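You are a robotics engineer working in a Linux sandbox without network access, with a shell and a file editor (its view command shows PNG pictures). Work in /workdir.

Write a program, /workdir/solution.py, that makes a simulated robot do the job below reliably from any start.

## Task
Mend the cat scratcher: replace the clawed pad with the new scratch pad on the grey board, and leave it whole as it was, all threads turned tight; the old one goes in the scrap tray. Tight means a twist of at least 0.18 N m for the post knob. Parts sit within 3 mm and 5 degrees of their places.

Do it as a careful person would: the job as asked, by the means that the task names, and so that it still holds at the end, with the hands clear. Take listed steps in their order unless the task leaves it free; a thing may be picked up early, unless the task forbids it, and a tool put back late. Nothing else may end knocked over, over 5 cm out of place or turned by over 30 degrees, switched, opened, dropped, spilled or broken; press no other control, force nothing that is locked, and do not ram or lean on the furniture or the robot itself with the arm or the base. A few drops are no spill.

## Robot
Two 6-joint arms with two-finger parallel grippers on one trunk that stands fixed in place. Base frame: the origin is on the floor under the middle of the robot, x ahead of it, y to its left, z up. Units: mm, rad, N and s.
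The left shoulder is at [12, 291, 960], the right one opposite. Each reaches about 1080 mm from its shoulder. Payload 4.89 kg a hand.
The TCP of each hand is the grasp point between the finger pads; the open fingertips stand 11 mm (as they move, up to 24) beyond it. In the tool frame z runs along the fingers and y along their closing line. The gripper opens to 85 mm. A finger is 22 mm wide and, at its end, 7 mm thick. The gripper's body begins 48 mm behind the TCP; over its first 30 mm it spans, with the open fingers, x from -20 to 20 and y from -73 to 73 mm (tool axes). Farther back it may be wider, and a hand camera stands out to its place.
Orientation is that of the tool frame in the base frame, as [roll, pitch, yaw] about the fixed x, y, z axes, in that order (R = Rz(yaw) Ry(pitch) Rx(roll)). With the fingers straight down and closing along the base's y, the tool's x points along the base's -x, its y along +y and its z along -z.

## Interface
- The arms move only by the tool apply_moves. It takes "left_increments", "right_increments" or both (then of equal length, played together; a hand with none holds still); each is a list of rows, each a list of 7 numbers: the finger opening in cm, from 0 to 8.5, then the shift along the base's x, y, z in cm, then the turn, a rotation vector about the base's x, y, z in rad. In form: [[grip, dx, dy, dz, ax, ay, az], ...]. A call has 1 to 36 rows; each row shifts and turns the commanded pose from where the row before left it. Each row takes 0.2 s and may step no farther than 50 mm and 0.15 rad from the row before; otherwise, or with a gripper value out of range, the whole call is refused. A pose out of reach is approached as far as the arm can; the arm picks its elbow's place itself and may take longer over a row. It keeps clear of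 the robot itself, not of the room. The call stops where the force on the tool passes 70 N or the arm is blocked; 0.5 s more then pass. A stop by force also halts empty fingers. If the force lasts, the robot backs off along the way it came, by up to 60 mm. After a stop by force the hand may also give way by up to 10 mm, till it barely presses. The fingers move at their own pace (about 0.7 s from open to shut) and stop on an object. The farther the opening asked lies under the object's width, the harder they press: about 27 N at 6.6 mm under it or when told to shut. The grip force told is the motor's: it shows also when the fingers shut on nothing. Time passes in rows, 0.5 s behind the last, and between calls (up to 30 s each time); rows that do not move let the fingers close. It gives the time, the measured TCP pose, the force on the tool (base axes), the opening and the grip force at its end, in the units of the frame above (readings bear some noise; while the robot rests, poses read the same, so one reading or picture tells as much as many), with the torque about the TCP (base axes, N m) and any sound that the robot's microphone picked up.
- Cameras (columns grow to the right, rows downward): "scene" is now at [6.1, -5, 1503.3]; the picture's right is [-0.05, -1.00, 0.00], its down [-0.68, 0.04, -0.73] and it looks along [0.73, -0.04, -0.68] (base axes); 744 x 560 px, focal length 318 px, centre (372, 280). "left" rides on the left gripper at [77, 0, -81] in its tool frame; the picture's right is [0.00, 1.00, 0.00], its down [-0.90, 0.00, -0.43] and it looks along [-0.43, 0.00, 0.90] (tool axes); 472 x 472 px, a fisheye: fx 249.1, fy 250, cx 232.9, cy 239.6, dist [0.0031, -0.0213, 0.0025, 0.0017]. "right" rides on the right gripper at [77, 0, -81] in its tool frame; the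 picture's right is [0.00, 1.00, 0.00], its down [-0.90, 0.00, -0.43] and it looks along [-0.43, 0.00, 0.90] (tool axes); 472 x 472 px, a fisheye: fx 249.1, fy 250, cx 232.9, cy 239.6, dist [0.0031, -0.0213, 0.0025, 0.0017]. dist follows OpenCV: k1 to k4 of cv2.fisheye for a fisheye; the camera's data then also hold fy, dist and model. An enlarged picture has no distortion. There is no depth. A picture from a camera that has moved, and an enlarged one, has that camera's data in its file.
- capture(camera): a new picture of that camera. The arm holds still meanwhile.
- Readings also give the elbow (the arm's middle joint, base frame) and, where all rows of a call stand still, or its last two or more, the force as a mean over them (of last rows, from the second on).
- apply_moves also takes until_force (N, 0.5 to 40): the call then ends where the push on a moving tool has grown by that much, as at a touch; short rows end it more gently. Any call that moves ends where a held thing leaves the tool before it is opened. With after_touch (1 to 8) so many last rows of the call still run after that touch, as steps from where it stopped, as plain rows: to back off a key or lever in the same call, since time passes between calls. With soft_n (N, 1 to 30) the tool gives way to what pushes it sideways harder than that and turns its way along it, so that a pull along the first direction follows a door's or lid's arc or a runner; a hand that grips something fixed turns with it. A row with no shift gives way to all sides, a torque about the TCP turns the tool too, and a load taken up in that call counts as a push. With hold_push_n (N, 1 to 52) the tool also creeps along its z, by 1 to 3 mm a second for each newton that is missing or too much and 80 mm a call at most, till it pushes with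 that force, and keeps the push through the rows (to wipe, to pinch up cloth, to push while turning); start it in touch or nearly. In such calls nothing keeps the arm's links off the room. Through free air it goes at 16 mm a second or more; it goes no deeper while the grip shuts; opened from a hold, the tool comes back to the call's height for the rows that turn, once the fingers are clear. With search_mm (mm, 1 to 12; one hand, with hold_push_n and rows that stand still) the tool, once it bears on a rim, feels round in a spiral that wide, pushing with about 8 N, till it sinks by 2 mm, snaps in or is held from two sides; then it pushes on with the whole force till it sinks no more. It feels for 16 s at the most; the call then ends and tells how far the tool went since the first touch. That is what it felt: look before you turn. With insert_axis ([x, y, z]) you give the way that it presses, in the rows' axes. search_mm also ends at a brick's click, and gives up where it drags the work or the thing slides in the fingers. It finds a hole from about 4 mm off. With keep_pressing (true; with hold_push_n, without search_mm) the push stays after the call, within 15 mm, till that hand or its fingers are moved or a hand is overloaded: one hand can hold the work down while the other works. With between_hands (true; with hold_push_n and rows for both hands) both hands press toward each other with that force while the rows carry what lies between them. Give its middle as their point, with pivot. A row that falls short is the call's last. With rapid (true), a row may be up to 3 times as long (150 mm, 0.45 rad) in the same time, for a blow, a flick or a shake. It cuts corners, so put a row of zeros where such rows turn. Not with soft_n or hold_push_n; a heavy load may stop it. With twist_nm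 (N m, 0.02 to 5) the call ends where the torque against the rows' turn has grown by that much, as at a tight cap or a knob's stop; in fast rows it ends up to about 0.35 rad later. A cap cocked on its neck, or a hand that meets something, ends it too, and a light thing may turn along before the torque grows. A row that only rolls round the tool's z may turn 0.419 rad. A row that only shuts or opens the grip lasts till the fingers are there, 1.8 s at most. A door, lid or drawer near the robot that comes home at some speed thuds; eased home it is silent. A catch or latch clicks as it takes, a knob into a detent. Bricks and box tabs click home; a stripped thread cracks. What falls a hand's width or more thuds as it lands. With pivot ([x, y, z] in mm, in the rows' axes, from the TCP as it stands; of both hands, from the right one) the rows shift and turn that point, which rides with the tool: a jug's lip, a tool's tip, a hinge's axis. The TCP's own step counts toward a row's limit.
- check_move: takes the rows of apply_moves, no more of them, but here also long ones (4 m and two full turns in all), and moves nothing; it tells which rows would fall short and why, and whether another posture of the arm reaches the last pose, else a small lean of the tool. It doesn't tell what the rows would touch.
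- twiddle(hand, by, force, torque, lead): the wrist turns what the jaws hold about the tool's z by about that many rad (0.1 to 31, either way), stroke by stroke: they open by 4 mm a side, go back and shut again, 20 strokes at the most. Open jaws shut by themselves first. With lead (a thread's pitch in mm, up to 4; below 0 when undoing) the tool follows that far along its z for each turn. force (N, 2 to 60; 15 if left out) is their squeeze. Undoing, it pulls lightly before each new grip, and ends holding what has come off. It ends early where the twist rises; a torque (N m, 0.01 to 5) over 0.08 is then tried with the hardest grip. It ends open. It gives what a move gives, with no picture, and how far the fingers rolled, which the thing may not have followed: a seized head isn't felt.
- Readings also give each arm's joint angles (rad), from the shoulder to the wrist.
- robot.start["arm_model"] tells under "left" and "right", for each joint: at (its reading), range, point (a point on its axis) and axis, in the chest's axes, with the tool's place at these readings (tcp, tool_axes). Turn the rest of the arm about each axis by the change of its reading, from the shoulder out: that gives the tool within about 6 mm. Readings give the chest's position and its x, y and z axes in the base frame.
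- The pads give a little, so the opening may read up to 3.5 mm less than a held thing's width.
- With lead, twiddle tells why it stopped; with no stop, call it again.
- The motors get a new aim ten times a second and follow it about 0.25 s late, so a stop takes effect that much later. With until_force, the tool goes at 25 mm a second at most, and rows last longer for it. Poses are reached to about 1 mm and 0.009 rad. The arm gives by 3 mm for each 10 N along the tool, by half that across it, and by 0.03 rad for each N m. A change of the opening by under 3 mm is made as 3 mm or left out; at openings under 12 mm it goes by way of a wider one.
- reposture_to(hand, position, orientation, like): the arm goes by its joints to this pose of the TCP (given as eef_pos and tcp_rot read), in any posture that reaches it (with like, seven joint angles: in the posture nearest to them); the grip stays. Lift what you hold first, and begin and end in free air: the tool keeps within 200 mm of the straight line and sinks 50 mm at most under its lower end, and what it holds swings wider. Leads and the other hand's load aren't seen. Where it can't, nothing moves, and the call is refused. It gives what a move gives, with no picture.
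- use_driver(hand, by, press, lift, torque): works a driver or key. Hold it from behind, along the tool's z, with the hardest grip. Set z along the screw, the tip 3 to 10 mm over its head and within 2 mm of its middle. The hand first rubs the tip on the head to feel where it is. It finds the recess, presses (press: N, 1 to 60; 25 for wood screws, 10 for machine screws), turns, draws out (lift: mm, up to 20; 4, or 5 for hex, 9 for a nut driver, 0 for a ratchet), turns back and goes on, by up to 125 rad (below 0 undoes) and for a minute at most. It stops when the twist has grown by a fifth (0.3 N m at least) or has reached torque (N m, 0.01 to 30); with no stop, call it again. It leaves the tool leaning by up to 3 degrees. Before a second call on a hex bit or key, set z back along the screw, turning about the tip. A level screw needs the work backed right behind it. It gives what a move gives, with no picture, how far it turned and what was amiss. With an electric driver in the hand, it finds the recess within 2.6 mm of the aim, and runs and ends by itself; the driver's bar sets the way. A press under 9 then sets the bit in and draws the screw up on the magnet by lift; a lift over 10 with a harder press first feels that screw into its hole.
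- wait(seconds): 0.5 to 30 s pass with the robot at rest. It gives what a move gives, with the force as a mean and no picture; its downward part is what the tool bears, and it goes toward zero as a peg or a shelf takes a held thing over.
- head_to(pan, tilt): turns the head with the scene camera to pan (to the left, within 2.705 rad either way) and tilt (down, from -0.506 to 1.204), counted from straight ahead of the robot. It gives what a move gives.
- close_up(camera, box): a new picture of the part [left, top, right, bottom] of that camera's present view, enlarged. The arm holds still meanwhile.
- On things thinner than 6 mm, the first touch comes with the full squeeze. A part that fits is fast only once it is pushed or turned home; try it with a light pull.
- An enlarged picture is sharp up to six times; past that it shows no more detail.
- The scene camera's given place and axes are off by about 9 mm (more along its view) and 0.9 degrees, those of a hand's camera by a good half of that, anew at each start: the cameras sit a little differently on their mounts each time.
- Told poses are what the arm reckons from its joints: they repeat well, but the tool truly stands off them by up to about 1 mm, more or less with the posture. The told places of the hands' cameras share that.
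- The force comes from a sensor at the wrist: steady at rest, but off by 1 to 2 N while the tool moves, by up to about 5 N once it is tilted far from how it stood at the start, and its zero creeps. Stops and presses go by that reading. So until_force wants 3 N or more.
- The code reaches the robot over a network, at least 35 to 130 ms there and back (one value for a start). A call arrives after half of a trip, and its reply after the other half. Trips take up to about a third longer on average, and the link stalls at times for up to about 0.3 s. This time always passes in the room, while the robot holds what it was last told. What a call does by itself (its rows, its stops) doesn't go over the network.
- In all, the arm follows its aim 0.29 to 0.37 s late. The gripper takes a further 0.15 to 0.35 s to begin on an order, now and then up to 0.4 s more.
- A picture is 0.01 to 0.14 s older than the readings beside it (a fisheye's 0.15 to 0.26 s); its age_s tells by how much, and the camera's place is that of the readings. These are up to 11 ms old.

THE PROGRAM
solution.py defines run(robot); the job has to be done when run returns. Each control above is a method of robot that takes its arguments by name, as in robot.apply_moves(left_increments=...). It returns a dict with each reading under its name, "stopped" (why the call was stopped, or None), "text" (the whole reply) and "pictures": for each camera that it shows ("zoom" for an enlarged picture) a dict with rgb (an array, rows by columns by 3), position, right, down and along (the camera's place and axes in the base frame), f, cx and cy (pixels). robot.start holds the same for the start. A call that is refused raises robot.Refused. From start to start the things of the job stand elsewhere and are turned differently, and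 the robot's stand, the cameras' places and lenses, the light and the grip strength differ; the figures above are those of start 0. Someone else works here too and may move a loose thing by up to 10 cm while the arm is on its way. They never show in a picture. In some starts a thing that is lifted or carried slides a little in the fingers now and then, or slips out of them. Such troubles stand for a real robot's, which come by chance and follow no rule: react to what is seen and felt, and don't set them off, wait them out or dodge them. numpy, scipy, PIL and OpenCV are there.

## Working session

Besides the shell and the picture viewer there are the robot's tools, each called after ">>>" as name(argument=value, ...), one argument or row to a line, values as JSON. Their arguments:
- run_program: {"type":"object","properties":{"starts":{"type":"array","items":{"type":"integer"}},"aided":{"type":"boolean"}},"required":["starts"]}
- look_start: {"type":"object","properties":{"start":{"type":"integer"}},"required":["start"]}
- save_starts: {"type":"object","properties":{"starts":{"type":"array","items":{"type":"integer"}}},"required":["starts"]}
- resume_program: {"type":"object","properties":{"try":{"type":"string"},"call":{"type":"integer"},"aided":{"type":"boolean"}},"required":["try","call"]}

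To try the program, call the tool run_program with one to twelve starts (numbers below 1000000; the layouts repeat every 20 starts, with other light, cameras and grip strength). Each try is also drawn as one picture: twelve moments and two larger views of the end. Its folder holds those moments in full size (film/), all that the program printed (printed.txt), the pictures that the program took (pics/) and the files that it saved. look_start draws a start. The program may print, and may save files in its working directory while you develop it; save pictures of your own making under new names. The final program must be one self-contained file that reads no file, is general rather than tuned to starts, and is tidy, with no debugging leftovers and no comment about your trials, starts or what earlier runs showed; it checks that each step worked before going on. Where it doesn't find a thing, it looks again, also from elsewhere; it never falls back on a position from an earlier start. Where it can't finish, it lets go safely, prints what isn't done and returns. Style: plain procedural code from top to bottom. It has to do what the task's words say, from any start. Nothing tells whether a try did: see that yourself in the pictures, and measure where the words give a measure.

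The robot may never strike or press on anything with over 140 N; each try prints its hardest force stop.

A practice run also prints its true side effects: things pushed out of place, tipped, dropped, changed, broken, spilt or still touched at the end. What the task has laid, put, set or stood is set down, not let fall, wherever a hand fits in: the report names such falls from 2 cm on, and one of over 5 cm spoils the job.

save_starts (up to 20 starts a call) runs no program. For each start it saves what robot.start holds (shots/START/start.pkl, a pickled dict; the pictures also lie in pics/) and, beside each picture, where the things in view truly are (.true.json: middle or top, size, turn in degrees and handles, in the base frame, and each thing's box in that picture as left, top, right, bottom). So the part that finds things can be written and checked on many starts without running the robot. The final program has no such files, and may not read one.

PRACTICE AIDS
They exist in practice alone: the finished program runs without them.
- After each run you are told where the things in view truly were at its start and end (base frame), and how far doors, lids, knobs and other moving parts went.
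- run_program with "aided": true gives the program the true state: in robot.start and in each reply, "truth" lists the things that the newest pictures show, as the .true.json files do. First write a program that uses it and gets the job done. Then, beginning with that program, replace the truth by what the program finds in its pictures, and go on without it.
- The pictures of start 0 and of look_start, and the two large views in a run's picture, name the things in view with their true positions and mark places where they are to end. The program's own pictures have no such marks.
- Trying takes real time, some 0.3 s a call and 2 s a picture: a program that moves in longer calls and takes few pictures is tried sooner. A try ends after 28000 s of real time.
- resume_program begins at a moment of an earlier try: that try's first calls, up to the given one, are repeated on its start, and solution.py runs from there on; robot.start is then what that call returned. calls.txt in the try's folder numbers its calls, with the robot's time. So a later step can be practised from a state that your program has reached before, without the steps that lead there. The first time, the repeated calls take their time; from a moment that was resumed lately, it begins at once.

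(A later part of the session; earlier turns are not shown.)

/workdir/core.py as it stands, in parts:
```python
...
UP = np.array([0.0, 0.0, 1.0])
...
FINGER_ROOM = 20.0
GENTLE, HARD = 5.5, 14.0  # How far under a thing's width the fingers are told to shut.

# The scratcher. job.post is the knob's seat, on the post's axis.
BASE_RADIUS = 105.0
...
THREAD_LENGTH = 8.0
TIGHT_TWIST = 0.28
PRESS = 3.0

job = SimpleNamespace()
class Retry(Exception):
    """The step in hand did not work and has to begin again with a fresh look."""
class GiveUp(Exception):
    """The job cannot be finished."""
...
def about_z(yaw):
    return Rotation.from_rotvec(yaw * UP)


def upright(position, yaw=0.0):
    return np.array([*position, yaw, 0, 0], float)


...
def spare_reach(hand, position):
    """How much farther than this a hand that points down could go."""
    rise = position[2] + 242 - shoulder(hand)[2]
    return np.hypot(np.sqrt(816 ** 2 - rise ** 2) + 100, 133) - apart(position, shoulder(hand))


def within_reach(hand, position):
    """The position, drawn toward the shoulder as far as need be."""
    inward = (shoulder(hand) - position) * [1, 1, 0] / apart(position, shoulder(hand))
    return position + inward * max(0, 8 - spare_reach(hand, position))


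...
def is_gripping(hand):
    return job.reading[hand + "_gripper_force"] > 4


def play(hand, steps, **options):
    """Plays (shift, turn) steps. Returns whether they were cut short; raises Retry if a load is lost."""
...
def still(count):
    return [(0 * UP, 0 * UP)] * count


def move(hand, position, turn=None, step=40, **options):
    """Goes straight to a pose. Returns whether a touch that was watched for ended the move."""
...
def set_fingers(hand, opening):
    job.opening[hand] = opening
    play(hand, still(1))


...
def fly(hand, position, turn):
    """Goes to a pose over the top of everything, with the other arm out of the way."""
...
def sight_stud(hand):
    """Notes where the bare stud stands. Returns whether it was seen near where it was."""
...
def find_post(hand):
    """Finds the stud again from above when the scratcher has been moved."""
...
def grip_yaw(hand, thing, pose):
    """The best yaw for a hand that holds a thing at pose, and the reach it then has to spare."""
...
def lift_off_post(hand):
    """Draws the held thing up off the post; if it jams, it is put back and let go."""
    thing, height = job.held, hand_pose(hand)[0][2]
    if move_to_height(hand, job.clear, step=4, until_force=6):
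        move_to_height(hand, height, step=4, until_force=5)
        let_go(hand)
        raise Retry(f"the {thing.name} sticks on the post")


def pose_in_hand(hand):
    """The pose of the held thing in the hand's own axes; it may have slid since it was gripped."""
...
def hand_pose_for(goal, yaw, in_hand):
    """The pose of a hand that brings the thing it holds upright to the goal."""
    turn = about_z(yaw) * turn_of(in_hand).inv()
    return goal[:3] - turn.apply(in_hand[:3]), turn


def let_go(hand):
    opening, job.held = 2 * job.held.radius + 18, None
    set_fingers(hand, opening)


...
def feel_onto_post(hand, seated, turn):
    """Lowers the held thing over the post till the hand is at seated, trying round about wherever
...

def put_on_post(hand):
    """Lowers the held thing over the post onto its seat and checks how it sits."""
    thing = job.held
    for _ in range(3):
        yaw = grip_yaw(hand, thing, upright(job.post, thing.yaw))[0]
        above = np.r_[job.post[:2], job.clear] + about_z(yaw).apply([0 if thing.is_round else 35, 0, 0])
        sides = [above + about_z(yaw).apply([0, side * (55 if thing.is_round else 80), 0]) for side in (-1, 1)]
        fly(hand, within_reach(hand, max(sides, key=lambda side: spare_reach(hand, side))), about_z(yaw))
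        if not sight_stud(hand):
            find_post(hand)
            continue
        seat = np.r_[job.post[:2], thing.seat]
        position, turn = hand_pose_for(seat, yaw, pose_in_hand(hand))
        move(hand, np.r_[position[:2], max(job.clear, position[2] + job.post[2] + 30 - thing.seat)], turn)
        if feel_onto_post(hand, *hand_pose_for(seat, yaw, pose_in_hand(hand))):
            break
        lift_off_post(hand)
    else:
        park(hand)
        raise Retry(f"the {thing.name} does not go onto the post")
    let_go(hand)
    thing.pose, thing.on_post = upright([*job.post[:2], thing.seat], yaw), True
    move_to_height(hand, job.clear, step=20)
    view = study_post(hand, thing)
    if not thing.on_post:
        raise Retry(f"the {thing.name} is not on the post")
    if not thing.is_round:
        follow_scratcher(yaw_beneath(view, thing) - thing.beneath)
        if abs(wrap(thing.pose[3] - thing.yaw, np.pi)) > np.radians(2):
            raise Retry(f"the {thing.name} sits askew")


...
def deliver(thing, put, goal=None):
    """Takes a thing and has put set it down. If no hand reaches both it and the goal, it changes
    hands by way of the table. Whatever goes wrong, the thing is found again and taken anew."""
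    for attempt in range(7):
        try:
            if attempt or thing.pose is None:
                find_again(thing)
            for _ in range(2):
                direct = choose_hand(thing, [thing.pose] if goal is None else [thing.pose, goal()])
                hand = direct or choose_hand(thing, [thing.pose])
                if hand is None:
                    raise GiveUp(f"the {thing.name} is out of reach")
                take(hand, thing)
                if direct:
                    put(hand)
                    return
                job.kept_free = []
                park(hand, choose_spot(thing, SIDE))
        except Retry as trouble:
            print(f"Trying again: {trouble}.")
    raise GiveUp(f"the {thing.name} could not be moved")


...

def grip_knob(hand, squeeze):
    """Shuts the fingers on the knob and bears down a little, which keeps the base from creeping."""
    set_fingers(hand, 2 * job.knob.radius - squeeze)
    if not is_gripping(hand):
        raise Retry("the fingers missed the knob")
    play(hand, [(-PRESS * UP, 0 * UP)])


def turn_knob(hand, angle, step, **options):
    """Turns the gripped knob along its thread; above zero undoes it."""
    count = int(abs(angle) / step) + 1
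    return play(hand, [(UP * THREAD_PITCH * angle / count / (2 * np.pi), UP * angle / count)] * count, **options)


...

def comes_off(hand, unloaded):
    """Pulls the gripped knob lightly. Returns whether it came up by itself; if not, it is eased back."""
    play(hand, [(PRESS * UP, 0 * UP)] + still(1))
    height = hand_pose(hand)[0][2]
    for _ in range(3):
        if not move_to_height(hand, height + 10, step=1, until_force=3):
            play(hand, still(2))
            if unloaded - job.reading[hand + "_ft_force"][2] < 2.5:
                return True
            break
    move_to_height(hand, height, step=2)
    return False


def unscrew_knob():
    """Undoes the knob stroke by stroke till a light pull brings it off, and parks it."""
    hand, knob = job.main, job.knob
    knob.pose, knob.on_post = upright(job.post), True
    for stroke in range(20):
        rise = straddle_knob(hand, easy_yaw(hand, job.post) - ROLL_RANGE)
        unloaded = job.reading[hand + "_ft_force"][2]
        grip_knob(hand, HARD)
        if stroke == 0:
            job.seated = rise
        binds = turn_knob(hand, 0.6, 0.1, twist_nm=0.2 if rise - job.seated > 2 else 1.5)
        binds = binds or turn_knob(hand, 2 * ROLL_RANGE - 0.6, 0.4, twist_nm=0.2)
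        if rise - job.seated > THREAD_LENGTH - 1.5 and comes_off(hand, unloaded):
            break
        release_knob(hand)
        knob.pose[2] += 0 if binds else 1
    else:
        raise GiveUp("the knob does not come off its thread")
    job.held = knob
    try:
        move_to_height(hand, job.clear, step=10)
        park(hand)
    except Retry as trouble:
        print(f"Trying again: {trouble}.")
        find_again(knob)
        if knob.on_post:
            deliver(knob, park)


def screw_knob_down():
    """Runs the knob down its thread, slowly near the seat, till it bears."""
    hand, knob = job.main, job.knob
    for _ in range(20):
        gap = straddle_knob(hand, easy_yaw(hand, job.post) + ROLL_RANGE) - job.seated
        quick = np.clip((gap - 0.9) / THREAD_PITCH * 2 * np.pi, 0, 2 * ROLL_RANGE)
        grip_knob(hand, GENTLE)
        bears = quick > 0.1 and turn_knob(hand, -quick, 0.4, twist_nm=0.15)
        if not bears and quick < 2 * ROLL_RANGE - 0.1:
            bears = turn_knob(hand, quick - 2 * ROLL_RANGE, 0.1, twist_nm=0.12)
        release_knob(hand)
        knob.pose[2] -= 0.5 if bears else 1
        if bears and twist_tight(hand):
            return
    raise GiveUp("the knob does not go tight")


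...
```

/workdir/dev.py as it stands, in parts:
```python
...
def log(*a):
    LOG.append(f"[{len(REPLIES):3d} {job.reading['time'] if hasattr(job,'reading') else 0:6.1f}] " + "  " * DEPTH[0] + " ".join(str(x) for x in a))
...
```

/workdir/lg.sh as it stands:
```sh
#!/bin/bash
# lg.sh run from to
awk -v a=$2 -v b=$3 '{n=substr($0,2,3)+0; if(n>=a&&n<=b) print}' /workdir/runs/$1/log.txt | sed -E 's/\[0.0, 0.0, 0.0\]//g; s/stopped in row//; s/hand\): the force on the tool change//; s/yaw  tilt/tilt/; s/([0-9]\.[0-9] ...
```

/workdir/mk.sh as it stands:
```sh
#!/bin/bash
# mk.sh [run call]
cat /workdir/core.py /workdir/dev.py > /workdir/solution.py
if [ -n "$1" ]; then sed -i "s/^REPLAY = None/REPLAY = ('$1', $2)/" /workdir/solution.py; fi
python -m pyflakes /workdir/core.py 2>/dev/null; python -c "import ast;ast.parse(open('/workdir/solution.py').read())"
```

```bash
cd /workdir && ./lg.sh 019_start205 40 105 170 | sed -E 's/lastfit.*//'; ./lg.sh 019_start211 78 101 170 | sed -E 's/lastfit.*//'; ./lg.sh 019_start211 398 412 170 | sed -E 's/lastfit.*//'
```

```text
[ 40 78.0] =seek True scrap tray [822.8, 291.1, 743.1] [145.9, 0.0, 0.0] merit 0.98 | err [-2.2, 4.1, 34.1] yaw 0.9 tilt None (scrap)
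[ 40 78.0] =seek True new pad [742.2, -378.3, 741.1] [46.1, -0.5, -1.6] merit 0.96 | err [11.2, 0.7, -4.9] yaw 1.1 tilt 0 (scratch pad)
[ 40 78.0] =survey post [839.4, -135.9, 934.1] | err [0.4, 0.1] base yaw -87.0 main right err [('left', [-1.4, -3.4, 0.0], [0.4, 0.1, 0.2]), ('right', [-1.0, -8.1, 4.8], 
[ 40 78.0] unscrew_knob
[ 42 81.9] mv r {'until_force': 6} [839.5, -135.8, 959.9] F [-0.1, -0.2, 0.6] Mz 0.0 w 57.9
[ 44 86.7] =straddle_knob rise 0.06 support 0.81 [839.6, -135.6, 934.2] | err [0.6, 0.4, 0.5] tilt 0 (post knob) | err [0.6, 0.4] base yaw -87.0
[ 45 88.4] =set_fingers 23.96 w 38.1 gf 31.5 F [-1.1, 0.7, 1.3] at [839.5, -135.7, 959.9] 
[ 47 89.3] mv r {'twist_nm': 1.5} [839.0, -135.4, 959.9] F [-0.5, -0.6, 6.5] Mz -0.04 w 38.1
[ 48 91.2] mv r {'twist_nm': 0.2} [839.6, -136.2, 960.8] F [-0.7, -2.1, 5.8] Mz -0.03 w 38.1
[ 49 96.3] =set_fingers 57.96 w 57.9 gf 0.0 F [-0.3, -0.2, 0.0] at [839.6, -136.3, 960.8] 
[ 52 101.5] =straddle_knob rise 0.69 support 0.81 [839.9, -135.6, 934.8] | err [0.9, 0.4, 0.2] tilt 0 (post knob) | err [0.9, 0.4] base yaw -87.0
[ 53 103.0] =set_fingers 23.96 w 37.5 gf 31.9 F [0.2, -0.4, 0.2] at [839.7, -135.9, 960.7] 
[ 55 103.9] mv r {'twist_nm': 1.5} [839.3, -135.5, 960.8] F [-4.1, -0.8, 5.9] Mz -0.04 w 37.5
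[ 56 105.9] mv r {'twist_nm': 0.2} [840.3, -136.8, 961.8] F [-1.0, -4.2, 5.8] Mz -0.04 w 37.5
[ 57 111.2] =set_fingers 57.96 w 58.5 gf 0.1 F [-0.3, 0.0, 0.3] at [840.3, -136.9, 961.8] 
[ 62 119.0] =straddle_knob rise 2.30 support 0.81 [840.6, -135.9, 936.4] | err [0.6, 1.1, -0.2] tilt 0 (post knob) | err [0.6, 1.1] base yaw -87.0
[ 63 120.5] =set_fingers 23.96 w 37.5 gf 31.8 F [1.0, -1.8, 0.8] at [841.1, -135.7, 962.2] 
[ 65 121.4] mv r {'twist_nm': 0.2} [840.0, -135.1, 962.3] F [0.1, -1.0, 5.6] Mz -0.05 w 37.5
[ 66 123.4] mv r {'twist_nm': 0.2} [842.3, -135.8, 963.6] F [5.0, -2.5, 5.3] Mz -0.03 w 37.5
[ 67 128.9] =set_fingers 57.96 w 57.9 gf 0.1 F [-0.1, -0.3, 0.5] at [842.7, -135.8, 963.5] 
[ 72 136.8] =straddle_knob rise 3.30 support 0.82 [842.8, -134.7, 937.4] | err [0.8, 1.3, -0.2] tilt 0 (post knob) | err [0.8, 1.3] base yaw -85.0
[ 73 138.3] =set_fingers 23.96 w 37.5 gf 31.8 F [-0.4, -0.3, 0.0] at [843.1, -134.9, 962.9] 
[ 75 139.3] mv r {'twist_nm': 0.2} [842.6, -134.2, 963.2] F [-4.4, 1.5, 5.7] Mz -0.04 w 37.5
[ 76 141.2] mv r {'twist_nm': 0.2} [844.3, -136.3, 964.3] F [0.9, -4.3, 4.9] Mz -0.02 w 37.5
[ 77 146.7] =set_fingers 57.96 w 57.6 gf 0.0 F [-0.3, 0.1, 0.4] at [844.3, -136.5, 964.3] 
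[ 80 151.9] =straddle_knob rise 4.32 support 0.81 [843.9, -135.6, 938.4] | err [0.9, 0.4, -0.2] tilt 0 (post knob) | err [0.9, 0.4] base yaw -84.0
[ 81 153.4] =set_fingers 23.96 w 37.5 gf 32.0 F [-0.3, 0.0, 0.4] at [844.2, -135.5, 963.5] 
[ 83 154.3] mv r {'twist_nm': 0.2} [843.4, -135.0, 963.7] F [-0.3, 2.2, 5.3] Mz -0.04 w 37.5
[ 84 156.3] mv r {'twist_nm': 0.2} [845.3, -137.2, 964.7] F [2.9, -2.7, 3.6] Mz -0.03 w 37.5
[ 85 161.3] =set_fingers 57.96 w 57.6 gf 0.1 F [-0.1, -0.2, 0.0] at [845.3, -137.3, 964.8] 
[ 90 169.2] =straddle_knob rise 5.59 support 0.79 [844.9, -136.6, 939.7] | err [0.9, 0.4, 0.1] tilt 0 (post knob) | err [0.9, 0.4] base yaw -83.0
[ 91 170.5] =set_fingers 23.96 w 37.2 gf 31.7 F [-0.9, 2.3, 0.1] at [845.4, -136.1, 965.3] 
[ 93 171.4] mv r {'twist_nm': 0.2} [844.6, -135.4, 965.5] F [-4.0, 2.1, 5.4] Mz -0.03 w 37.2
[ 94 173.4] mv r {'twist_nm': 0.2} [847.1, -138.4, 966.6] F [4.1, -1.9, 5.1] Mz -0.04 w 37.2
[ 95 179.1] =set_fingers 57.96 w 57.9 gf 0.1 F [-0.3, -0.3, 0.0] at [847.7, -138.9, 966.5] 
[100 187.1] =straddle_knob rise 6.70 support 0.78 [847.5, -137.4, 940.8] | err [0.5, 0.6, 0.2] tilt 0 (post knob) | err [0.5, 0.6] base yaw -80.0
[101 188.6] =set_fingers 23.96 w 37.5 gf 32.3 F [-0.3, 0.2, -0.2] at [847.1, -137.9, 966.7] 
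[103 189.5] mv r {'twist_nm': 0.2} [846.9, -137.6, 966.7] F [-4.0, -0.6, 5.7] Mz -0.02 w 37.5
[104 191.5] mv r {'twist_nm': 0.2} [847.3, -137.9, 967.6] F [-0.6, -2.0, 3.5] Mz 0.0 w 37.5
[ 79 137.0] mv l {'twist_nm': 0.2} [833.5, 54.9, 965.7] F [-4.5, 2.7, 6.1] Mz -0.03 w 37.6
[ 80 138.9] mv l {'twist_nm': 0.2} [833.3, 53.2, 966.4] F [-2.3, -2.6, 5.5] Mz -0.01 w 37.6
[ 81 143.8] =set_fingers 57.96 w 58.3 gf 0.1 F [-0.5, -0.2, 0.6] at [833.2, 53.2, 966.4] 
[ 86 151.2] =straddle_knob rise 5.06 support 0.90 [833.7, 54.1, 939.8] | err [1.7, 1.1, 1.2] tilt 0 (post knob) | err [1.7, 1.1] base yaw -102.0
[ 87 152.7] =set_fingers 23.96 w 37.9 gf 27.9 F [-0.7, -1.3, 0.8] at [834.0, 54.2, 965.3] 
[ 89 153.5] mv l {'twist_nm': 0.2} [833.6, 55.2, 965.5] F [-2.3, 2.4, 5.6] Mz -0.03 w 37.9
[ 90 155.4] mv l {'twist_nm': 0.2} [835.1, 53.5, 966.8] F [3.0, -3.5, 5.2] Mz -0.02 w 37.9
[ 91 160.7] =set_fingers 57.96 w 58.0 gf 0.1 F [-0.7, 0.1, 0.3] at [835.6, 53.1, 966.5] 
[ 96 168.3] =straddle_knob rise 6.34 support 0.96 [836.5, 54.3, 941.1] | err [1.5, 0.3, 1.5] tilt 0 (post knob) | err [1.5, 0.3] base yaw -99.0
[ 97 169.6] =set_fingers 23.96 w 37.6 gf 28.1 F [-0.4, -1.1, 0.5] at [837.1, 54.2, 967.6] 
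[ 99 170.4] mv l {'twist_nm': 0.2} [836.6, 55.4, 967.6] F [-1.7, 2.7, 6.8] Mz -0.03 w 37.6
[100 172.3] mv l {'twist_nm': 0.2} [837.5, 52.7, 968.5] F [3.8, -4.8, 4.9] Mz -0.01 w 37.2
[101 177.8] =set_fingers 57.96 w 58.0 gf 0.1 F [-0.3, -0.4, 0.1] at [837.4, 52.2, 968.2] 
[398 648.8] =straddle_knob rise 2.44 support 0.93 [839.2, 53.2, 937.2] | err [1.2, 0.2, 1.6] tilt 0 (post knob) | err [1.2, 0.2] base yaw -97.0
[399 650.8] =set_fingers 32.46 w 37.6 gf 16.7 F [-0.2, -0.5, -0.2] at [838.9, 52.6, 962.9] 
[401 651.6] mv l {'twist_nm': 0.15} [838.2, 53.8, 962.7] F [-5.4, 1.4, 7.0] Mz 0.06 w 37.6
[402 653.9] mv l {'twist_nm': 0.12} [839.0, 53.3, 961.0] F [-3.7, 2.6, 3.8] Mz 0.04 w 37.6
[403 661.8] =set_fingers 57.96 w 58.0 gf 0.0 F [-0.1, -0.5, 0.2] at [838.8, 53.4, 961.0] 
[408 669.3] =straddle_knob rise 1.42 support 0.92 [839.3, 53.2, 936.2] | err [1.3, 0.2, 1.6] tilt 0 (post knob) | err [1.3, 0.2] base yaw -97.0
[409 670.7] =set_fingers 32.46 w 37.9 gf 21.3 F [0.5, -3.6, 0.0] at [839.5, 52.5, 961.8] 
[411 671.5] mv l {'twist_nm': 0.12} [839.8, 55.1, 960.9] F [-2.0, 4.2, 2.8] Mz 0.05 w 37.9
[412 679.5] mv l {'twist_nm': 0.12} STOP 11 (left hand): the torque grew by the amount [839.9, 53.5, 960.1] F [0.4, -0.1, 0.3] Mz -0.1 w 37.6
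```

View /workdir/runs/019_start205/film.png

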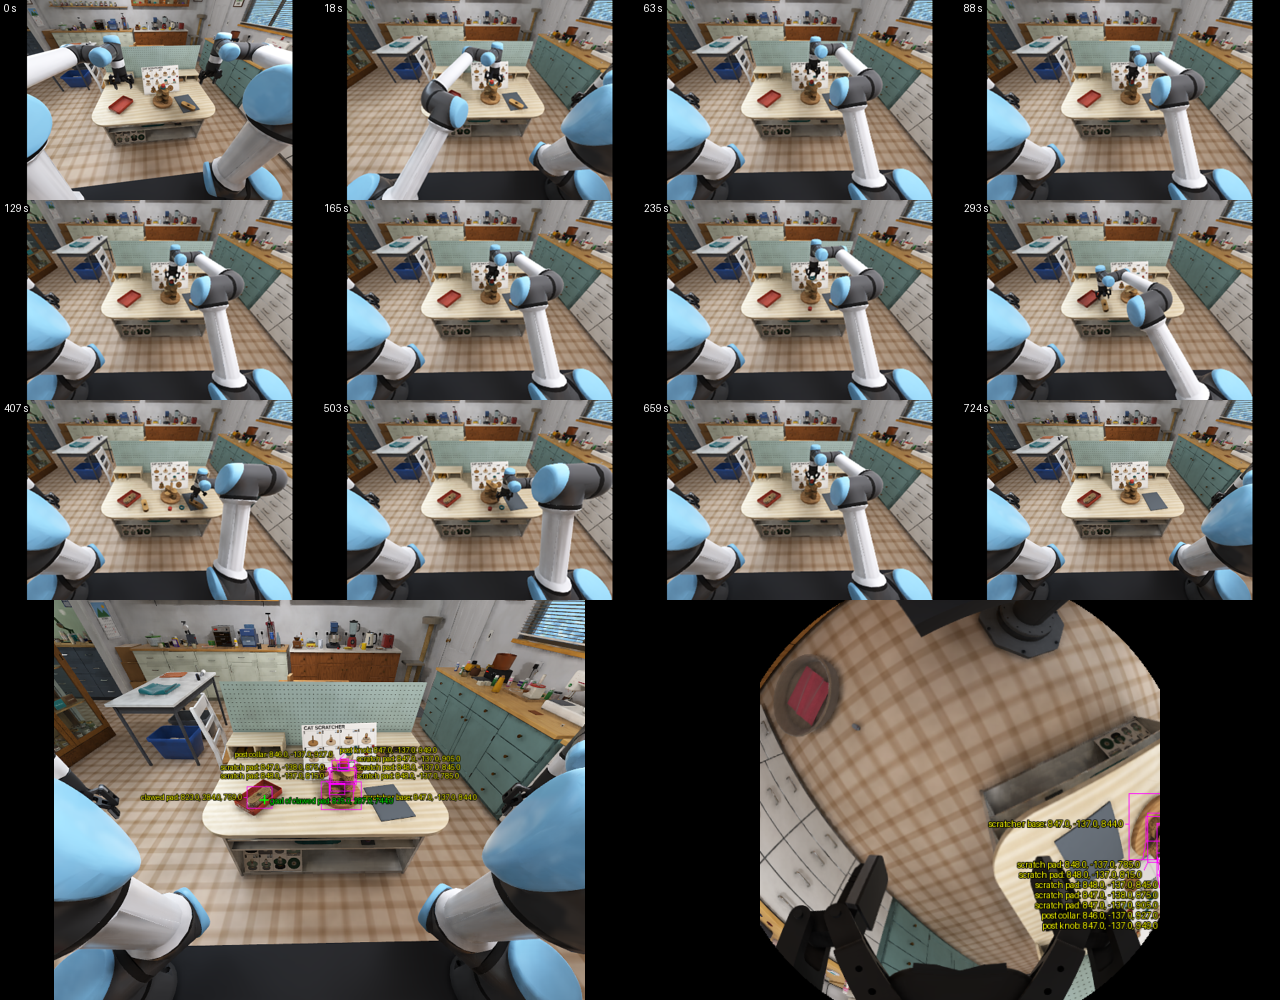

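```bash
cd /workdir && n=$(grep -m1 "left the fingers" runs/019_start208/log.txt | cut -c2-4); ./lg.sh 019_start208 $((n-8)) $((n+22)) 170 | sed -E 's/lastfit.*//'; for r in 208 202; do n=$(grep -m1 "round the post knob" runs/019_start$r/log.txt | cut -c2-4); ./lg.sh 019_start$r $((n-6)) $((n+6)) 170 | sed -E 's/lastfit.*//'; done
```

```text
[287 508.0] =seek True collar [735.2, -427.7, 739.4] [0.0, -0.0, -0.1] merit 0.97 | err [0.2, -0.7, -0.6] tilt 0 (post collar)
[289 509.9] mv r {'until_force': 6} [735.1, -427.9, 762.7] F [0.3, 0.2, 0.6] Mz 0.0 w 69.9
[292 515.8] =set_fingers 46.45 w 51.5 gf 17.7 F [0.0, 0.5, 0.0] at [735.1, -427.9, 762.8] 
[293 517.9] put_on_post right
[294 517.9] TEXT heard: thud
[294 517.9] mv r {} STOP 7 (right hand): the held thing left the tool; [735.3, -427.6, 999.3] F [0.9, 0.3, -0.1] Mz -0.03 w 46.7
[295 520.8] !! put_on_post Retry the collar left the fingers
[295 520.8] find_again collar
[295 520.8] locate collar
[297 522.2] =seek True collar [735.8, -428.3, 738.9] [0.0, -0.2, -0.0] merit 1.00 | err [-0.2, -0.3, -1.1] tilt 0 (post collar)
[297 522.2] =choose_hand right grip 0.0
[297 522.2] take right collar
[299 524.3] =seek True collar [736.4, -428.5, 739.8] [0.0, -0.2, -0.1] merit 0.97 | err [0.4, -0.5, -0.2] tilt 0 (post collar)
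[301 525.9] mv r {'until_force': 6} [736.2, -428.4, 764.1] F [0.6, 0.3, 0.7] Mz 0.0 w 70.4
[304 532.3] =set_fingers 46.45 w 52.0 gf 18.4 F [0.8, -0.4, 1.3] at [736.0, -428.3, 763.4] 
[305 534.3] put_on_post right
[309 541.1] =sight_stud True [747.3, -11.7, 934.6] support 0.97 | err [0.3, -0.7] base yaw -46.0
[310 541.1] =pose_in_hand [0.2, -0.2, -23.4] [0.0, 0.0, 0.6] support 0.90 | err [0.3, -0.3, -0.2] tilt 0 (post collar)
[312 543.1] =pose_in_hand [0.3, -0.3, -23.7] [0.0, 0.0, -0.1] support 0.94 | err [0.4, 0.0, -0.2] tilt 0 (post collar)
[312 543.1] feel_onto_post right [747.0, -11.6, 944.3] 
[314 544.6] mv r {'until_force': 3.5} [747.1, -11.1, 963.8] F [1.1, 0.4, 0.5] Mz -0.01 w 52.0
[316 548.0] mv r {'until_force': 3.5} STOP 14 (right [747.2, -11.6, 952.2] F [0.6, 0.5, -0.2] Mz -0.01 w 52.0
[336 583.7] =seek True post knob [703.8, 153.2, 739.5] [0.0, -0.2, 0.5] merit 0.90 | err [0.8, 0.2, -0.2] tilt 0 (post knob)
[339 586.9] mv r {'until_force': 6} [703.9, 153.6, 765.2] F [0.3, -0.2, 0.6] Mz 0.0 w 55.9
[341 590.9] !! take Retry the fingers did not get round the post knob
[341 590.9] find_again post knob
[342 594.7] locate post knob
[344 596.2] =seek True post knob [628.9, 217.3, 736.8] [0.0, -0.1, -0.0] merit 0.95 | err [-0.1, 0.3, -2.9] tilt 0 (post knob)
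[344 596.2] =choose_hand right grip 0.0
[344 596.2] take right post knob
[347 600.4] =seek True post knob [629.6, 216.7, 739.6] [0.0, -0.3, 0.3] merit 0.89 | err [0.6, -0.3, -0.0] tilt 0 (post knob)
[301 493.9] =seek True post knob [674.3, -89.7, 740.3] [0.0, 0.2, 0.0] merit 0.99 | err [-0.7, 0.3, 0.7] tilt 0 (post knob)
[305 497.9] mv l {'until_force': 6} [674.7, -89.3, 767.4] F [-0.2, 0.3, -0.1] Mz 0.0 w 56.4
[307 501.7] !! take Retry the fingers did not get round the post knob
[307 501.7] find_again post knob
[308 505.3] locate post knob
[310 506.8] =seek True post knob [712.9, -144.0, 737.8] [0.0, -0.1, -0.0] merit 0.90 | err [-0.1, -1.0, -1.9] tilt 0 (post knob)
[310 506.8] =choose_hand left grip 0.0
[310 506.8] take left post knob
[313 510.3] =seek True post knob [712.6, -143.0, 740.3] [0.0, 0.4, 0.0] merit 0.98 | err [-0.4, 0.0, 0.6] tilt 0 (post knob)
```

```bash
cd /workdir && python - <<'E'
s=open('core.py').read()
old=s[s.index('def put_on_post(hand):'):s.index('    let_go(hand)\n    thing.pose, thing.on_post = upright([*job.post[:2], thing.seat], yaw), True')]
new='''def put_on_post(hand):
    """Lowers the held thing over the post onto its seat and checks how it sits."""
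    thing = job.held
    for _ in range(3):
        yaw = grip_yaw(hand, thing, upright(job.post, thing.yaw))[0]
        above = np.r_[job.post[:2], job.clear] + about_z(yaw).apply([0 if thing.is_round else 35, 0, 0])
        sides = [above + about_z(yaw).apply([0, side * (55 if thing.is_round else 80), 0]) for side in (-1, 1)]
        fly(hand, within_reach(hand, max(sides, key=lambda side: spare_reach(hand, side))), about_z(yaw))
        if not sight_stud(hand):
            find_post(hand)
            continue
        seat, in_hand = np.r_[job.post[:2], thing.seat], pose_in_hand(hand)
        if abs(in_hand[5]) > 0.15:
            park(hand)
            raise Retry(f"the {thing.name} has swung in the fingers")
        position, turn = hand_pose_for(seat, yaw, in_hand)
        move(hand, np.r_[position[:2], max(job.clear, position[2] + job.post[2] + 30 - thing.seat)], turn)
        if feel_onto_post(hand, *hand_pose_for(seat, yaw, pose_in_hand(hand))):
            break
        lift_off_post(hand)
    else:
        park(hand)
        raise Retry(f"the {thing.name} does not go onto the post")
'''
s=s.replace(old,new)
s=s.replace("for attempt in range(7):","for attempt in range(10):")
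open('core.py','w').write(s)
E
./mk.sh; cat >> solution.py <<'E'

PRESS = 6.0
def park(*a): raise GiveUp("test over")
E
```

```text
(no output)
```

>>> run_program(
  starts=[205,211,203,200],
  aided=true,
)

```text
start 205: the program ran to its end; ended at 265 s after 143 calls; force stops 0; side effects: cs knob is still touched; picture: runs/020_start205/film.png
truly, at the start (base frame, mm): scratcher base middle [839.0, -136.0, 844.0], turned -87.0 degrees; scratch pad middle [839.0, -136.0, 785.0], turned -147.0 degrees; scratch pad middle [839.0, -136.0, 815.0], turned -57.0 degrees; scratch pad middle [839.0, -136.0, 845.0], turned -147.0 degrees; scratch pad middle [731.0, -379.0, 761.0], turned -135.0 degrees; scratch pad middle [839.0, -136.0, 905.0], turned -157.0 degrees; post collar middle [839.0, -136.0, 927.0], turned -87.0 degrees; post knob middle [839.0, -136.0, 949.0], turned -87.0 degrees; clawed pad middle [839.0, -136.0, 875.0], turned -67.0 degrees; scrap top [825.0, 287.0, 744.0], turned -125.0 degrees; grey board middle [799.0, -381.0, 743.0], turned -80.0 degrees; scrap tray middle [825.0, 287.0, 757.0], turned -125.0 degrees
truly, at the end (base frame, mm): scratcher base middle [839.0, -136.0, 844.0], turned -87.0 degrees; scratch pad middle [839.0, -136.0, 785.0], turned -147.0 degrees; scratch pad middle [839.0, -136.0, 815.0], turned -57.0 degrees; scratch pad middle [839.0, -136.0, 845.0], turned -147.0 degrees; scratch pad middle [731.0, -379.0, 761.0], turned -135.0 degrees; scratch pad middle [839.0, -136.0, 905.0], turned -157.0 degrees; post collar middle [839.0, -136.0, 927.0], turned -87.0 degrees; post knob middle [839.0, -136.0, 988.0], turned -46.0 degrees; clawed pad middle [839.0, -136.0, 875.0], turned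 -67.0 degrees; scrap top [825.0, 287.0, 744.0], turned -125.0 degrees; scratcher leaflet middle [1088.0, -145.0, 873.0], turned -85.0 degrees; grey board middle [799.0, -381.0, 743.0], turned -80.0 degrees
Stopped: test over. Not done: taking the clawed pad to the scrap tray, fitting the new pad, putting the other parts back, tightening the knob.
While setting the load down: test over.
calls 143 sim 264.9 real 1076

start 211: the program ran to its end; ended at 233 s after 132 calls; force stops 0; side effects: cs knob is still touched; picture: runs/020_start211/film.png
truly, at the start (base frame, mm): scratcher base middle [831.0, 54.0, 844.0], turned -103.0 degrees; scratch pad middle [831.0, 54.0, 785.0], turned -163.0 degrees; scratch pad middle [831.0, 54.0, 815.0], turned -73.0 degrees; scratch pad middle [831.0, 54.0, 845.0], turned -163.0 degrees; scratch pad middle [797.0, -292.0, 761.0], turned -144.0 degrees; scratch pad middle [831.0, 54.0, 905.0], turned -173.0 degrees; post collar middle [831.0, 54.0, 927.0], turned -103.0 degrees; post knob middle [831.0, 54.0, 949.0], turned -103.0 degrees; clawed pad middle [831.0, 54.0, 875.0], turned -83.0 degrees; scrap top [834.0, 339.0, 744.0], turned -60.0 degrees
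truly, at the end (base frame, mm): scratcher base middle [831.0, 54.0, 844.0], turned -103.0 degrees; scratch pad middle [831.0, 54.0, 785.0], turned -163.0 degrees; scratch pad middle [831.0, 54.0, 815.0], turned -73.0 degrees; scratch pad middle [831.0, 54.0, 845.0], turned -163.0 degrees; scratch pad middle [797.0, -292.0, 761.0], turned -144.0 degrees; scratch pad middle [831.0, 54.0, 905.0], turned -173.0 degrees; post collar middle [832.0, 54.0, 927.0], turned -103.0 degrees; post knob middle [832.0, 54.0, 988.0], turned -27.0 degrees; clawed pad middle [831.0, 54.0, 875.0], turned -83.0 degrees; scrap top [834.0, 339.0, 744.0], turned -60.0 degrees; scratcher leaflet middle [1089.0, 12.0, 873.0], turned -87.0 degrees; scrap tray middle [834.0, 339.0, 757.0], turned -60.0 degrees; grey board middle [819.0, -253.0, 743.0], turned -94.0 degrees
Stopped: test over. Not done: taking the clawed pad to the scrap tray, fitting the new pad, putting the other parts back, tightening the knob.
While setting the load down: test over.
calls 132 sim 233.3 real 866

start 203: the program ran to its end; ended at 224 s after 125 calls; force stops 0; side effects: cs knob is still touched; picture: runs/020_start203/film.png
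truly, at the start (base frame, mm): scratcher base middle [791.0, -93.0, 844.0], turned -99.0 degrees; scratch pad middle [791.0, -93.0, 785.0], turned -159.0 degrees; scratch pad middle [791.0, -93.0, 815.0], turned -69.0 degrees; scratch pad middle [791.0, -93.0, 845.0], turned -159.0 degrees; scratch pad middle [788.0, -384.0, 761.0], turned -35.0 degrees; scratch pad middle [791.0, -93.0, 905.0], turned -169.0 degrees; post collar middle [791.0, -93.0, 927.0], turned -99.0 degrees; post knob middle [791.0, -93.0, 949.0], turned -99.0 degrees; clawed pad middle [791.0, -93.0, 875.0], turned -79.0 degrees; scrap top [840.0, 189.0, 744.0], turned -80.0 degrees; grey board middle [864.0, -392.0, 743.0], turned -88.0 degrees
truly, at the end (base frame, mm): scratcher base middle [792.0, -94.0, 844.0], turned -98.0 degrees; scratch pad middle [792.0, -94.0, 785.0], turned -158.0 degrees; scratch pad middle [792.0, -94.0, 815.0], turned -68.0 degrees; scratch pad middle [792.0, -94.0, 845.0], turned -158.0 degrees; scratch pad middle [788.0, -384.0, 761.0], turned -35.0 degrees; scratch pad middle [792.0, -94.0, 905.0], turned -168.0 degrees; post collar middle [792.0, -94.0, 927.0], turned -98.0 degrees; post knob middle [792.0, -93.0, 986.0], turned -57.0 degrees; clawed pad middle [792.0, -94.0, 875.0], turned -78.0 degrees; scrap top [840.0, 189.0, 744.0], turned -80.0 degrees; scratcher leaflet middle [1124.0, -53.0, 873.0], turned -76.0 degrees; scrap tray middle [840.0, 189.0, 757.0], turned -80.0 degrees; grey board middle [864.0, -392.0, 743.0], turned -88.0 degrees
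Stopped: test over. Not done: taking the clawed pad to the scrap tray, fitting the new pad, putting the other parts back, tightening the knob.
While setting the load down: test over.
calls 125 sim 223.8 real 991

start 200: the program ran to its end; ended at 224 s after 125 calls; force stops 0; side effects: cs knob is still touched; picture: runs/020_start200/film.png
truly, at the start (base frame, mm): scratcher base middle [728.0, -63.0, 844.0], turned -88.0 degrees; scratch pad middle [728.0, -63.0, 785.0], turned -148.0 degrees; scratch pad middle [728.0, -63.0, 815.0], turned -58.0 degrees; scratch pad middle [728.0, -63.0, 845.0], turned -148.0 degrees; scratch pad middle [838.0, -358.0, 761.0], turned -72.0 degrees; scratch pad middle [728.0, -63.0, 905.0], turned -158.0 degrees; post collar middle [728.0, -63.0, 927.0], turned -88.0 degrees; post knob middle [728.0, -63.0, 949.0], turned -88.0 degrees; clawed pad middle [728.0, -63.0, 875.0], turned -68.0 degrees; scrap top [744.0, 232.0, 744.0], turned -102.0 degrees; grey board middle [795.0, -380.0, 743.0], turned -105.0 degrees
truly, at the end (base frame, mm): scratcher base middle [729.0, -64.0, 844.0], turned -88.0 degrees; scratch pad middle [729.0, -64.0, 785.0], turned -148.0 degrees; scratch pad middle [729.0, -64.0, 815.0], turned -58.0 degrees; scratch pad middle [729.0, -64.0, 845.0], turned -148.0 degrees; scratch pad middle [838.0, -358.0, 761.0], turned -72.0 degrees; scratch pad middle [729.0, -64.0, 905.0], turned -158.0 degrees; post collar middle [729.0, -64.0, 927.0], turned -88.0 degrees; post knob middle [729.0, -63.0, 987.0], turned -15.0 degrees; clawed pad middle [729.0, -64.0, 875.0], turned -68.0 degrees; scrap top [744.0, 232.0, 744.0], turned -102.0 degrees; scratcher leaflet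 middle [1081.0, -66.0, 873.0], turned -83.0 degrees; scrap tray middle [744.0, 232.0, 757.0], turned -102.0 degrees; grey board middle [795.0, -380.0, 743.0], turned -105.0 degrees
Stopped: test over. Not done: taking the clawed pad to the scrap tray, fitting the new pad, putting the other parts back, tightening the knob.
While setting the load down: test over.
calls 125 sim 223.5 real 900
```

```bash
cd /workdir && ./lg.sh 020_start205 40 145 170 | grep -v set_fingers | sed -E 's/\| err.*\(post knob\)//'; ./lg.sh 020_start200 100 130 170 | grep -v set_fingers| sed -E 's/\| err.*\(post knob\)//'
```

```text
[ 40 77.7] =seek True scrap tray [823.1, 291.2, 743.1] [145.8, 0.0, 0.0] merit 0.98 | err [-1.9, 4.2, 34.1] yaw 0.8 tilt None (scrap)
[ 40 77.7] =seek True new pad [741.6, -378.3, 741.8] [45.6, -0.6, -1.6] merit 0.90 | err [10.6, 0.7, -4.2] yaw 0.6 tilt 0 (scratch pad)
[ 40 77.7] =survey post [839.5, -136.1, 934.1] | err [0.5, -0.1] base yaw -87.0 main right err [('left', [-1.6, -3.3, 0.1], [0.4, 0.1, 0.4]), ('right', [-1.2, -7.4, 5.1],
[ 40 77.7] unscrew_knob
[ 42 81.4] mv r {'until_force': 6} [839.4, -136.6, 960.0] F [-0.1, -0.2, 0.7] Mz 0.0 w 57.9
[ 47 90.5] =straddle_knob rise -0.22 support 0.82 [839.1, -135.8, 933.9]  | err [0.1, 0.2] base yaw -87.0
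[ 50 93.0] mv r {'twist_nm': 1.5} [839.1, -135.5, 959.2] F [-1.0, -1.6, 11.6] Mz -0.04 w 38.1
[ 51 94.9] mv r {'twist_nm': 0.2} [839.6, -136.3, 960.2] F [-1.7, -3.2, 9.2] Mz -0.03 w 38.1
[ 60 114.1] mv r {'until_force': 6} [839.2, -136.4, 960.4] F [0.2, -0.2, 0.6] Mz 0.01 w 57.9
[ 65 123.1] =straddle_knob rise 0.59 support 0.79 [839.3, -135.6, 934.7]  | err [0.3, 0.4] base yaw -87.0
[ 68 125.5] mv r {'twist_nm': 1.5} [839.1, -135.4, 960.4] F [-0.4, -1.9, 11.0] Mz -0.04 w 37.5
[ 69 127.5] mv r {'twist_nm': 0.2} [839.5, -136.1, 961.0] F [-1.4, -3.3, 8.3] Mz -0.04 w 37.5
[ 78 146.2] mv r {'until_force': 6} [839.1, -136.7, 961.9] F [0.4, -0.3, 0.4] Mz 0.0 w 58.5
[ 81 152.5] =straddle_knob rise 1.72 support 0.81 [839.4, -135.8, 935.8]  | err [0.4, 0.2] base yaw -87.0
[ 84 154.9] mv r {'twist_nm': 1.5} [839.1, -135.6, 961.6] F [-4.8, -1.9, 11.4] Mz -0.04 w 37.5
[ 85 156.9] mv r {'twist_nm': 0.2} [839.3, -136.3, 962.6] F [-0.7, -1.1, 11.1] Mz -0.03 w 37.5
[ 91 169.9] =straddle_knob rise 3.01 support 0.83 [839.4, -135.8, 937.1]  | err [0.4, 0.2] base yaw -87.0
[ 94 172.4] mv r {'twist_nm': 0.2} [839.2, -135.6, 963.5] F [-5.1, -0.8, 10.6] Mz -0.04 w 38.1
[ 95 174.3] mv r {'twist_nm': 0.2} [839.3, -136.1, 964.4] F [-1.4, 0.3, 10.6] Mz -0.05 w 38.1
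[101 187.4] =straddle_knob rise 3.92 support 0.82 [839.4, -135.6, 938.0]  | err [0.4, 0.4] base yaw -87.0
[104 189.8] mv r {'twist_nm': 0.2} [839.1, -135.6, 964.1] F [-1.1, -2.0, 10.3] Mz -0.05 w 37.5
[105 191.8] mv r {'twist_nm': 0.2} [839.3, -136.2, 964.5] F [-0.8, -3.8, 9.3] Mz -0.03 w 37.5
[114 210.5] mv r {'until_force': 6} [839.1, -136.5, 965.2] F [0.3, -0.6, 0.4] Mz 0.0 w 58.5
[117 216.4] =straddle_knob rise 5.35 support 0.81 [839.4, -135.6, 939.5]  | err [0.4, 0.4] base yaw -87.0
[120 218.8] mv r {'twist_nm': 0.2} [839.3, -135.1, 965.5] F [-1.1, -1.1, 10.6] Mz -0.03 w 37.2
[121 220.8] mv r {'twist_nm': 0.2} [840.0, -136.2, 966.5] F [-0.3, -2.4, 10.6] Mz -0.03 w 37.2
[126 232.7] =straddle_knob rise 6.28 support 0.82 [839.4, -135.5, 940.4]  | err [0.4, 0.5] base yaw -87.0
[129 235.2] mv r {'twist_nm': 0.2} [839.1, -136.0, 966.5] F [-0.2, -1.4, 10.3] Mz -0.05 w 38.1
[130 237.1] mv r {'twist_nm': 0.2} [839.0, -135.7, 967.1] F [-0.4, -1.3, 8.9] Mz -0.05 w 37.5
[136 250.4] =straddle_knob rise 7.13 support 0.82 [839.2, -135.2, 941.2]  | err [0.2, 0.8] base yaw -87.0
[139 252.9] mv r {'twist_nm': 0.2} [839.3, -135.4, 967.4] F [-0.7, -0.7, 11.7] Mz -0.03 w 37.5
[140 254.8] mv r {'twist_nm': 0.2} [839.5, -135.7, 967.1] F [-0.9, -2.9, 8.2] Mz -0.05 w 37.5
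[142 259.3] mv r {'until_force': 3} [839.4, -135.6, 978.6] F [0.2, -0.3, -0.7] Mz -0.01 w 37.5
[144 264.9] !! unscrew_knob GiveUp test over
[105 186.9] mv r {'until_force': 6} [728.0, -62.7, 966.3] F [-0.2, 0.0, 0.4] Mz 0.02 w 58.3
[110 195.2] =straddle_knob rise 6.53 support 0.97 [729.5, -62.6, 940.7]  | err [0.5, 0.4] base yaw -88.0
[113 197.6] mv r {'twist_nm': 0.2} [729.0, -61.7, 966.4] F [-5.2, 1.8, 12.0] Mz -0.04 w 38.2
[114 199.4] mv r {'twist_nm': 0.2} [730.0, -63.4, 966.6] F [-2.5, -2.0, 9.5] Mz -0.02 w 38.2
[118 209.5] =straddle_knob rise 7.00 support 0.82 [729.9, -63.2, 941.2]  | err [0.9, 0.8] base yaw -88.0
[121 211.8] mv r {'twist_nm': 0.2} [729.2, -62.5, 967.1] F [-5.4, 2.0, 11.5] Mz -0.04 w 37.4
[122 213.6] mv r {'twist_nm': 0.2} [730.4, -63.2, 967.9] F [-2.1, 0.3, 8.9] Mz -0.04 w 37.4
[124 217.9] mv r {'until_force': 3} [729.9, -63.5, 977.9] F [0.0, -0.1, -0.8] Mz 0.02 w 37.4
[126 223.5] !! unscrew_knob GiveUp test over
```

```bash
cd /workdir && for r in runs/019_start2*; do echo -n "${r: -3}: "; grep -E "=twist_tight" $r/log.txt | sed -E 's/.*=twist_tight//; s/\| err.*//; s/-0\././g; s/, / /g' | cut -c1-200 | tr '\n' ' '; grep "set_fingers 23.96" $r/log.txt | tail -1 | sed -E 's/.*(gf [0-9.]+).*/\1/'; done; ./lg.sh 019_start211 372 460 150 | sed -E 's/lastfit.*//; s/\| err.*\(post knob\)//' | grep -v "57.96"
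```

```text
200:  (True [0.08 0.07 0.08 0.05 0.07 0.08 0.08 0.15 0.15 0.14 0.12 0.14 0.2 0.23 0.22 0.27 0.3 0.31 0.34] ' gf 29.0
201:  (True [0.14 0.1 0.11 0.17 0.17 0.16 0.21 0.22 0.27 0.29] ' gf 32.2
202:  (True [0.01 0.04 0.02 0.04 0.02 0.06 0.05 0.07 0.03 0.1 0.1 0.13 0.08 0.27 0.3] ' gf 28.6
203:  (True [0.04 0.04 0.05 0.03 0.05 0.1 0.03 0.07 0.12 0.07 0.06 0.1 0.14 0.16 0.16 0.2 0.33 0.38] ' gf 32.5
204:  (True [0.06 0.09 0.09 0.02 0.06 0.05 0.06 0.08 0.1 0.1 0.14 0.14 0.12 0.16 0.22 0.2 0.17 0.12 0.15 0.38 0.48] ' gf 32.7
205:  (True [0.16 0.16 0.14 0.16 0.15 0.13 0.13 0.08 0.2 0.17 0.18 0.18 0.24 0.26 0.3 0.42] ' gf 31.5
206:  (True [0.05 0.03 .02 0.06 0.06 0.1 0.1 0.1 0.13 0.14 0.17 0.14 0.16 0.27 0.27] ' gf 43.6
207:  (True [0.08 0.07 0.07 0.03 0.04 0.03 0.07 0.07 0.16 0.13 0.08 0.17 0.24 0.23 0.19 0.16 0.22 0.33 0.35] ' gf 36.7
208:  (True [0.04 0.01 0.03 0.1 0.05 0.04 0.07 0.05 0.06 0.08 0.15 0.15 0.28 0.26 0.21 0.32 0.38] ' gf 23.7
209:  (np.True_ [0.07 0.05 0.11 0.09 0.08 0.1 0.11 0.13 0.04 0.17 0.22 0.15 0.22 0.25 0.29 0.29 0.29 0.24 0.24 0.2] ' gf 30.0
210:  (True [0.03 0.08 0.08 0.08 0.09 0.12 0.14 0.07 0.15 0.18 0.21 0.2 0.2 0.31 0.3] ' gf 28.1
211:  (True [0.07 0.05 0.03 0.03 0.07 0.06 0.02 0.03 0.05 0.04 0.02 0.04 0.05 0.07 0.05 0.08 0.11 0.09 0.1 0.12 0.13 0.19 0.15 0.15 0.11 0.25 0.19 0.29 0.33 0.23 0.33 0.23 0.34 0.32] ' gf 28.2
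[373 604.0] =straddle_knob rise 5.89 support 0.92 [839.2, 53.2, 940.7]  | err [1.2, 0.2] base yaw -97.0
[374 606.0] =set_fingers 32.46 w 37.6 gf 16.9 F [-0.5, -1.0, 0.4] at [838.7, 52.9, 966.9] 
[376 606.9] mv l {'twist_nm': 0.15} [838.5, 53.4, 965.4] F [-1.3, 1.6, 5.6] Mz 0.04 w 37.6
[380 617.9] =straddle_knob rise 4.60 support 0.92 [839.2, 53.2, 939.4]  | err [1.2, 0.2] base yaw -97.0
[381 620.0] =set_fingers 32.46 w 37.9 gf 16.9 F [0.2, -3.3, -0.2] at [839.3, 52.6, 965.2] 
[383 620.8] mv l {'twist_nm': 0.15} [838.9, 53.4, 963.6] F [-4.7, 1.5, 5.5] Mz 0.05 w 37.6
[389 633.6] =straddle_knob rise 3.64 support 0.91 [839.3, 53.3, 938.4]  | err [1.3, 0.3] base yaw -97.0
[390 635.0] =set_fingers 32.46 w 37.6 gf 18.4 F [0.7, -3.5, 0.1] at [838.9, 52.8, 964.0] 
[392 635.9] mv l {'twist_nm': 0.15} [839.2, 53.5, 962.8] F [0.2, -1.1, 5.3] Mz 0.04 w 37.6
[398 648.8] =straddle_knob rise 2.44 support 0.93 [839.2, 53.2, 937.2]  | err [1.2, 0.2] base yaw -97.0
[399 650.8] =set_fingers 32.46 w 37.6 gf 16.7 F [-0.2, -0.5, -0.2] at [838.9, 52.6, 962.9] 
[401 651.6] mv l {'twist_nm': 0.15} [838.2, 53.8, 962.7] F [-5.4, 1.4, 7.0] Mz 0.06 w 37.6
[402 653.9] mv l {'twist_nm': 0.12} [839.0, 53.3, 961.0] F [-3.7, 2.6, 3.8] Mz 0.04 w 37.6
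[408 669.3] =straddle_knob rise 1.42 support 0.92 [839.3, 53.2, 936.2]  | err [1.3, 0.2] base yaw -97.0
[409 670.7] =set_fingers 32.46 w 37.9 gf 21.3 F [0.5, -3.6, 0.0] at [839.5, 52.5, 961.8] 
[411 671.5] mv l {'twist_nm': 0.12} [839.8, 55.1, 960.9] F [-2.0, 4.2, 2.8] Mz 0.05 w 37.9
[412 679.5] mv l {'twist_nm': 0.12} STOP 11 (left hand): the torque grew by the amount [839.9, 53.5, 960.1] F [0.4, -0.1, 0.3] Mz -0.1 w 37.6
[413 684.2] twist_tight left
[418 690.3] =straddle_knob rise 0.59 support 0.92 [841.6, 55.3, 935.4]  | err [0.6, 0.3] base yaw -100.0
[419 691.8] =set_fingers 23.96 w 37.6 gf 28.2 F [-2.3, 0.6, -0.2] at [841.6, 56.3, 961.9] 
[455 730.2] =twist_tight (True, [0.07, 0.05, 0.03, 0.03, 0.07, 0.06, 0.02, 0.03, 0.05, 0.04, 0.02, 0.04, 0.05, 0.07, 0.05, 0.08, 0.11, 0.09, 0.1, 0.12
[456 731.6] =set_fingers 60 w 61.2 gf 0.1 F [-0.4, -0.6, 0.1] at [841.9, 55.2, 960.4] 
```

```bash
cd /workdir && python - <<'E'
s=open('core.py').read()
def rep(a,b):
    global s
    assert s.count(a)==1,(a,s.count(a)); s=s.replace(a,b)
rep("PRESS = 3.0\n","")
rep("GENTLE, HARD = 5.5, 14.0  # How far under a thing's width the fingers are told to shut.\n",
"GENTLE, HARD = 5.5, 14.0  # How far under a thing's width the fingers are told to shut.\nGIVE = 0.55  # How far the arm gives along the tool for each newton.\n")
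a=s.index('def grip_knob(hand, squeeze):'); b=s.index('def turn_knob(')
s=s[:a]+'''def grip_knob(hand, squeeze, press):
    """Shuts the fingers on the knob and bears down with press newtons, which keeps the base from creeping."""
    job.unloaded = job.reading[hand + "_ft_force"][2]
    set_fingers(hand, 2 * job.knob.radius - squeeze)
    if not is_gripping(hand):
        raise Retry("the fingers missed the knob")
    play(hand, [(-press * GIVE * UP, 0 * UP)])


def bearing(hand):
    """How hard the hand bears down on the knob; below zero it pulls."""
    return job.reading[hand + "_ft_force"][2] - job.unloaded


'''+s[b:]
rep('''def comes_off(hand, unloaded):
    """Pulls the gripped knob lightly. Returns whether it came up by itself; if not, it is eased back."""
    play(hand, [(PRESS * UP, 0 * UP)] + still(1))
''','''def comes_off(hand):
    """Pulls the gripped knob lightly. Returns whether it came up by itself; if not, it is eased back."""
''')
rep('''            if unloaded - job.reading[hand + "_ft_force"][2] < 2.5:
''','''            if bearing(hand) > -2.5:
''')
rep('''        unloaded = job.reading[hand + "_ft_force"][2]
        grip_knob(hand, HARD)
''','''        grip_knob(hand, HARD, 10)
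''')
rep('''        if rise - job.seated > THREAD_LENGTH - 1.5 and comes_off(hand, unloaded):
''','''        play(hand, [(max(bearing(hand) - 1, 0) * GIVE * UP, 0 * UP)] + still(1))
        if rise - job.seated > THREAD_LENGTH - 1.5 and comes_off(hand):
''')
rep("        grip_knob(hand, GENTLE)\n","        grip_knob(hand, GENTLE, 6)\n")
rep("    grip_knob(hand, HARD)\n    twists","    grip_knob(hand, HARD, 5.5)\n    twists")
open('core.py','w').write(s)
E
./mk.sh; cat > chk.py <<'E'
import sys,glob,pickle,re,numpy as np
for d in sorted(glob.glob(f'runs/{sys.argv[1]}_*')):
    L=open(d+'/log.txt').read()
    print(d[5:], [x[14:60] for x in open(d+'/printed.txt').read().split('\n') if 'again' in x], 'strokes',L.count('=straddle_knob'), 'probes',L.count("{'until_force': 3.5}")-L.count('=feel_onto'))
E
```

```text
(no output)
```

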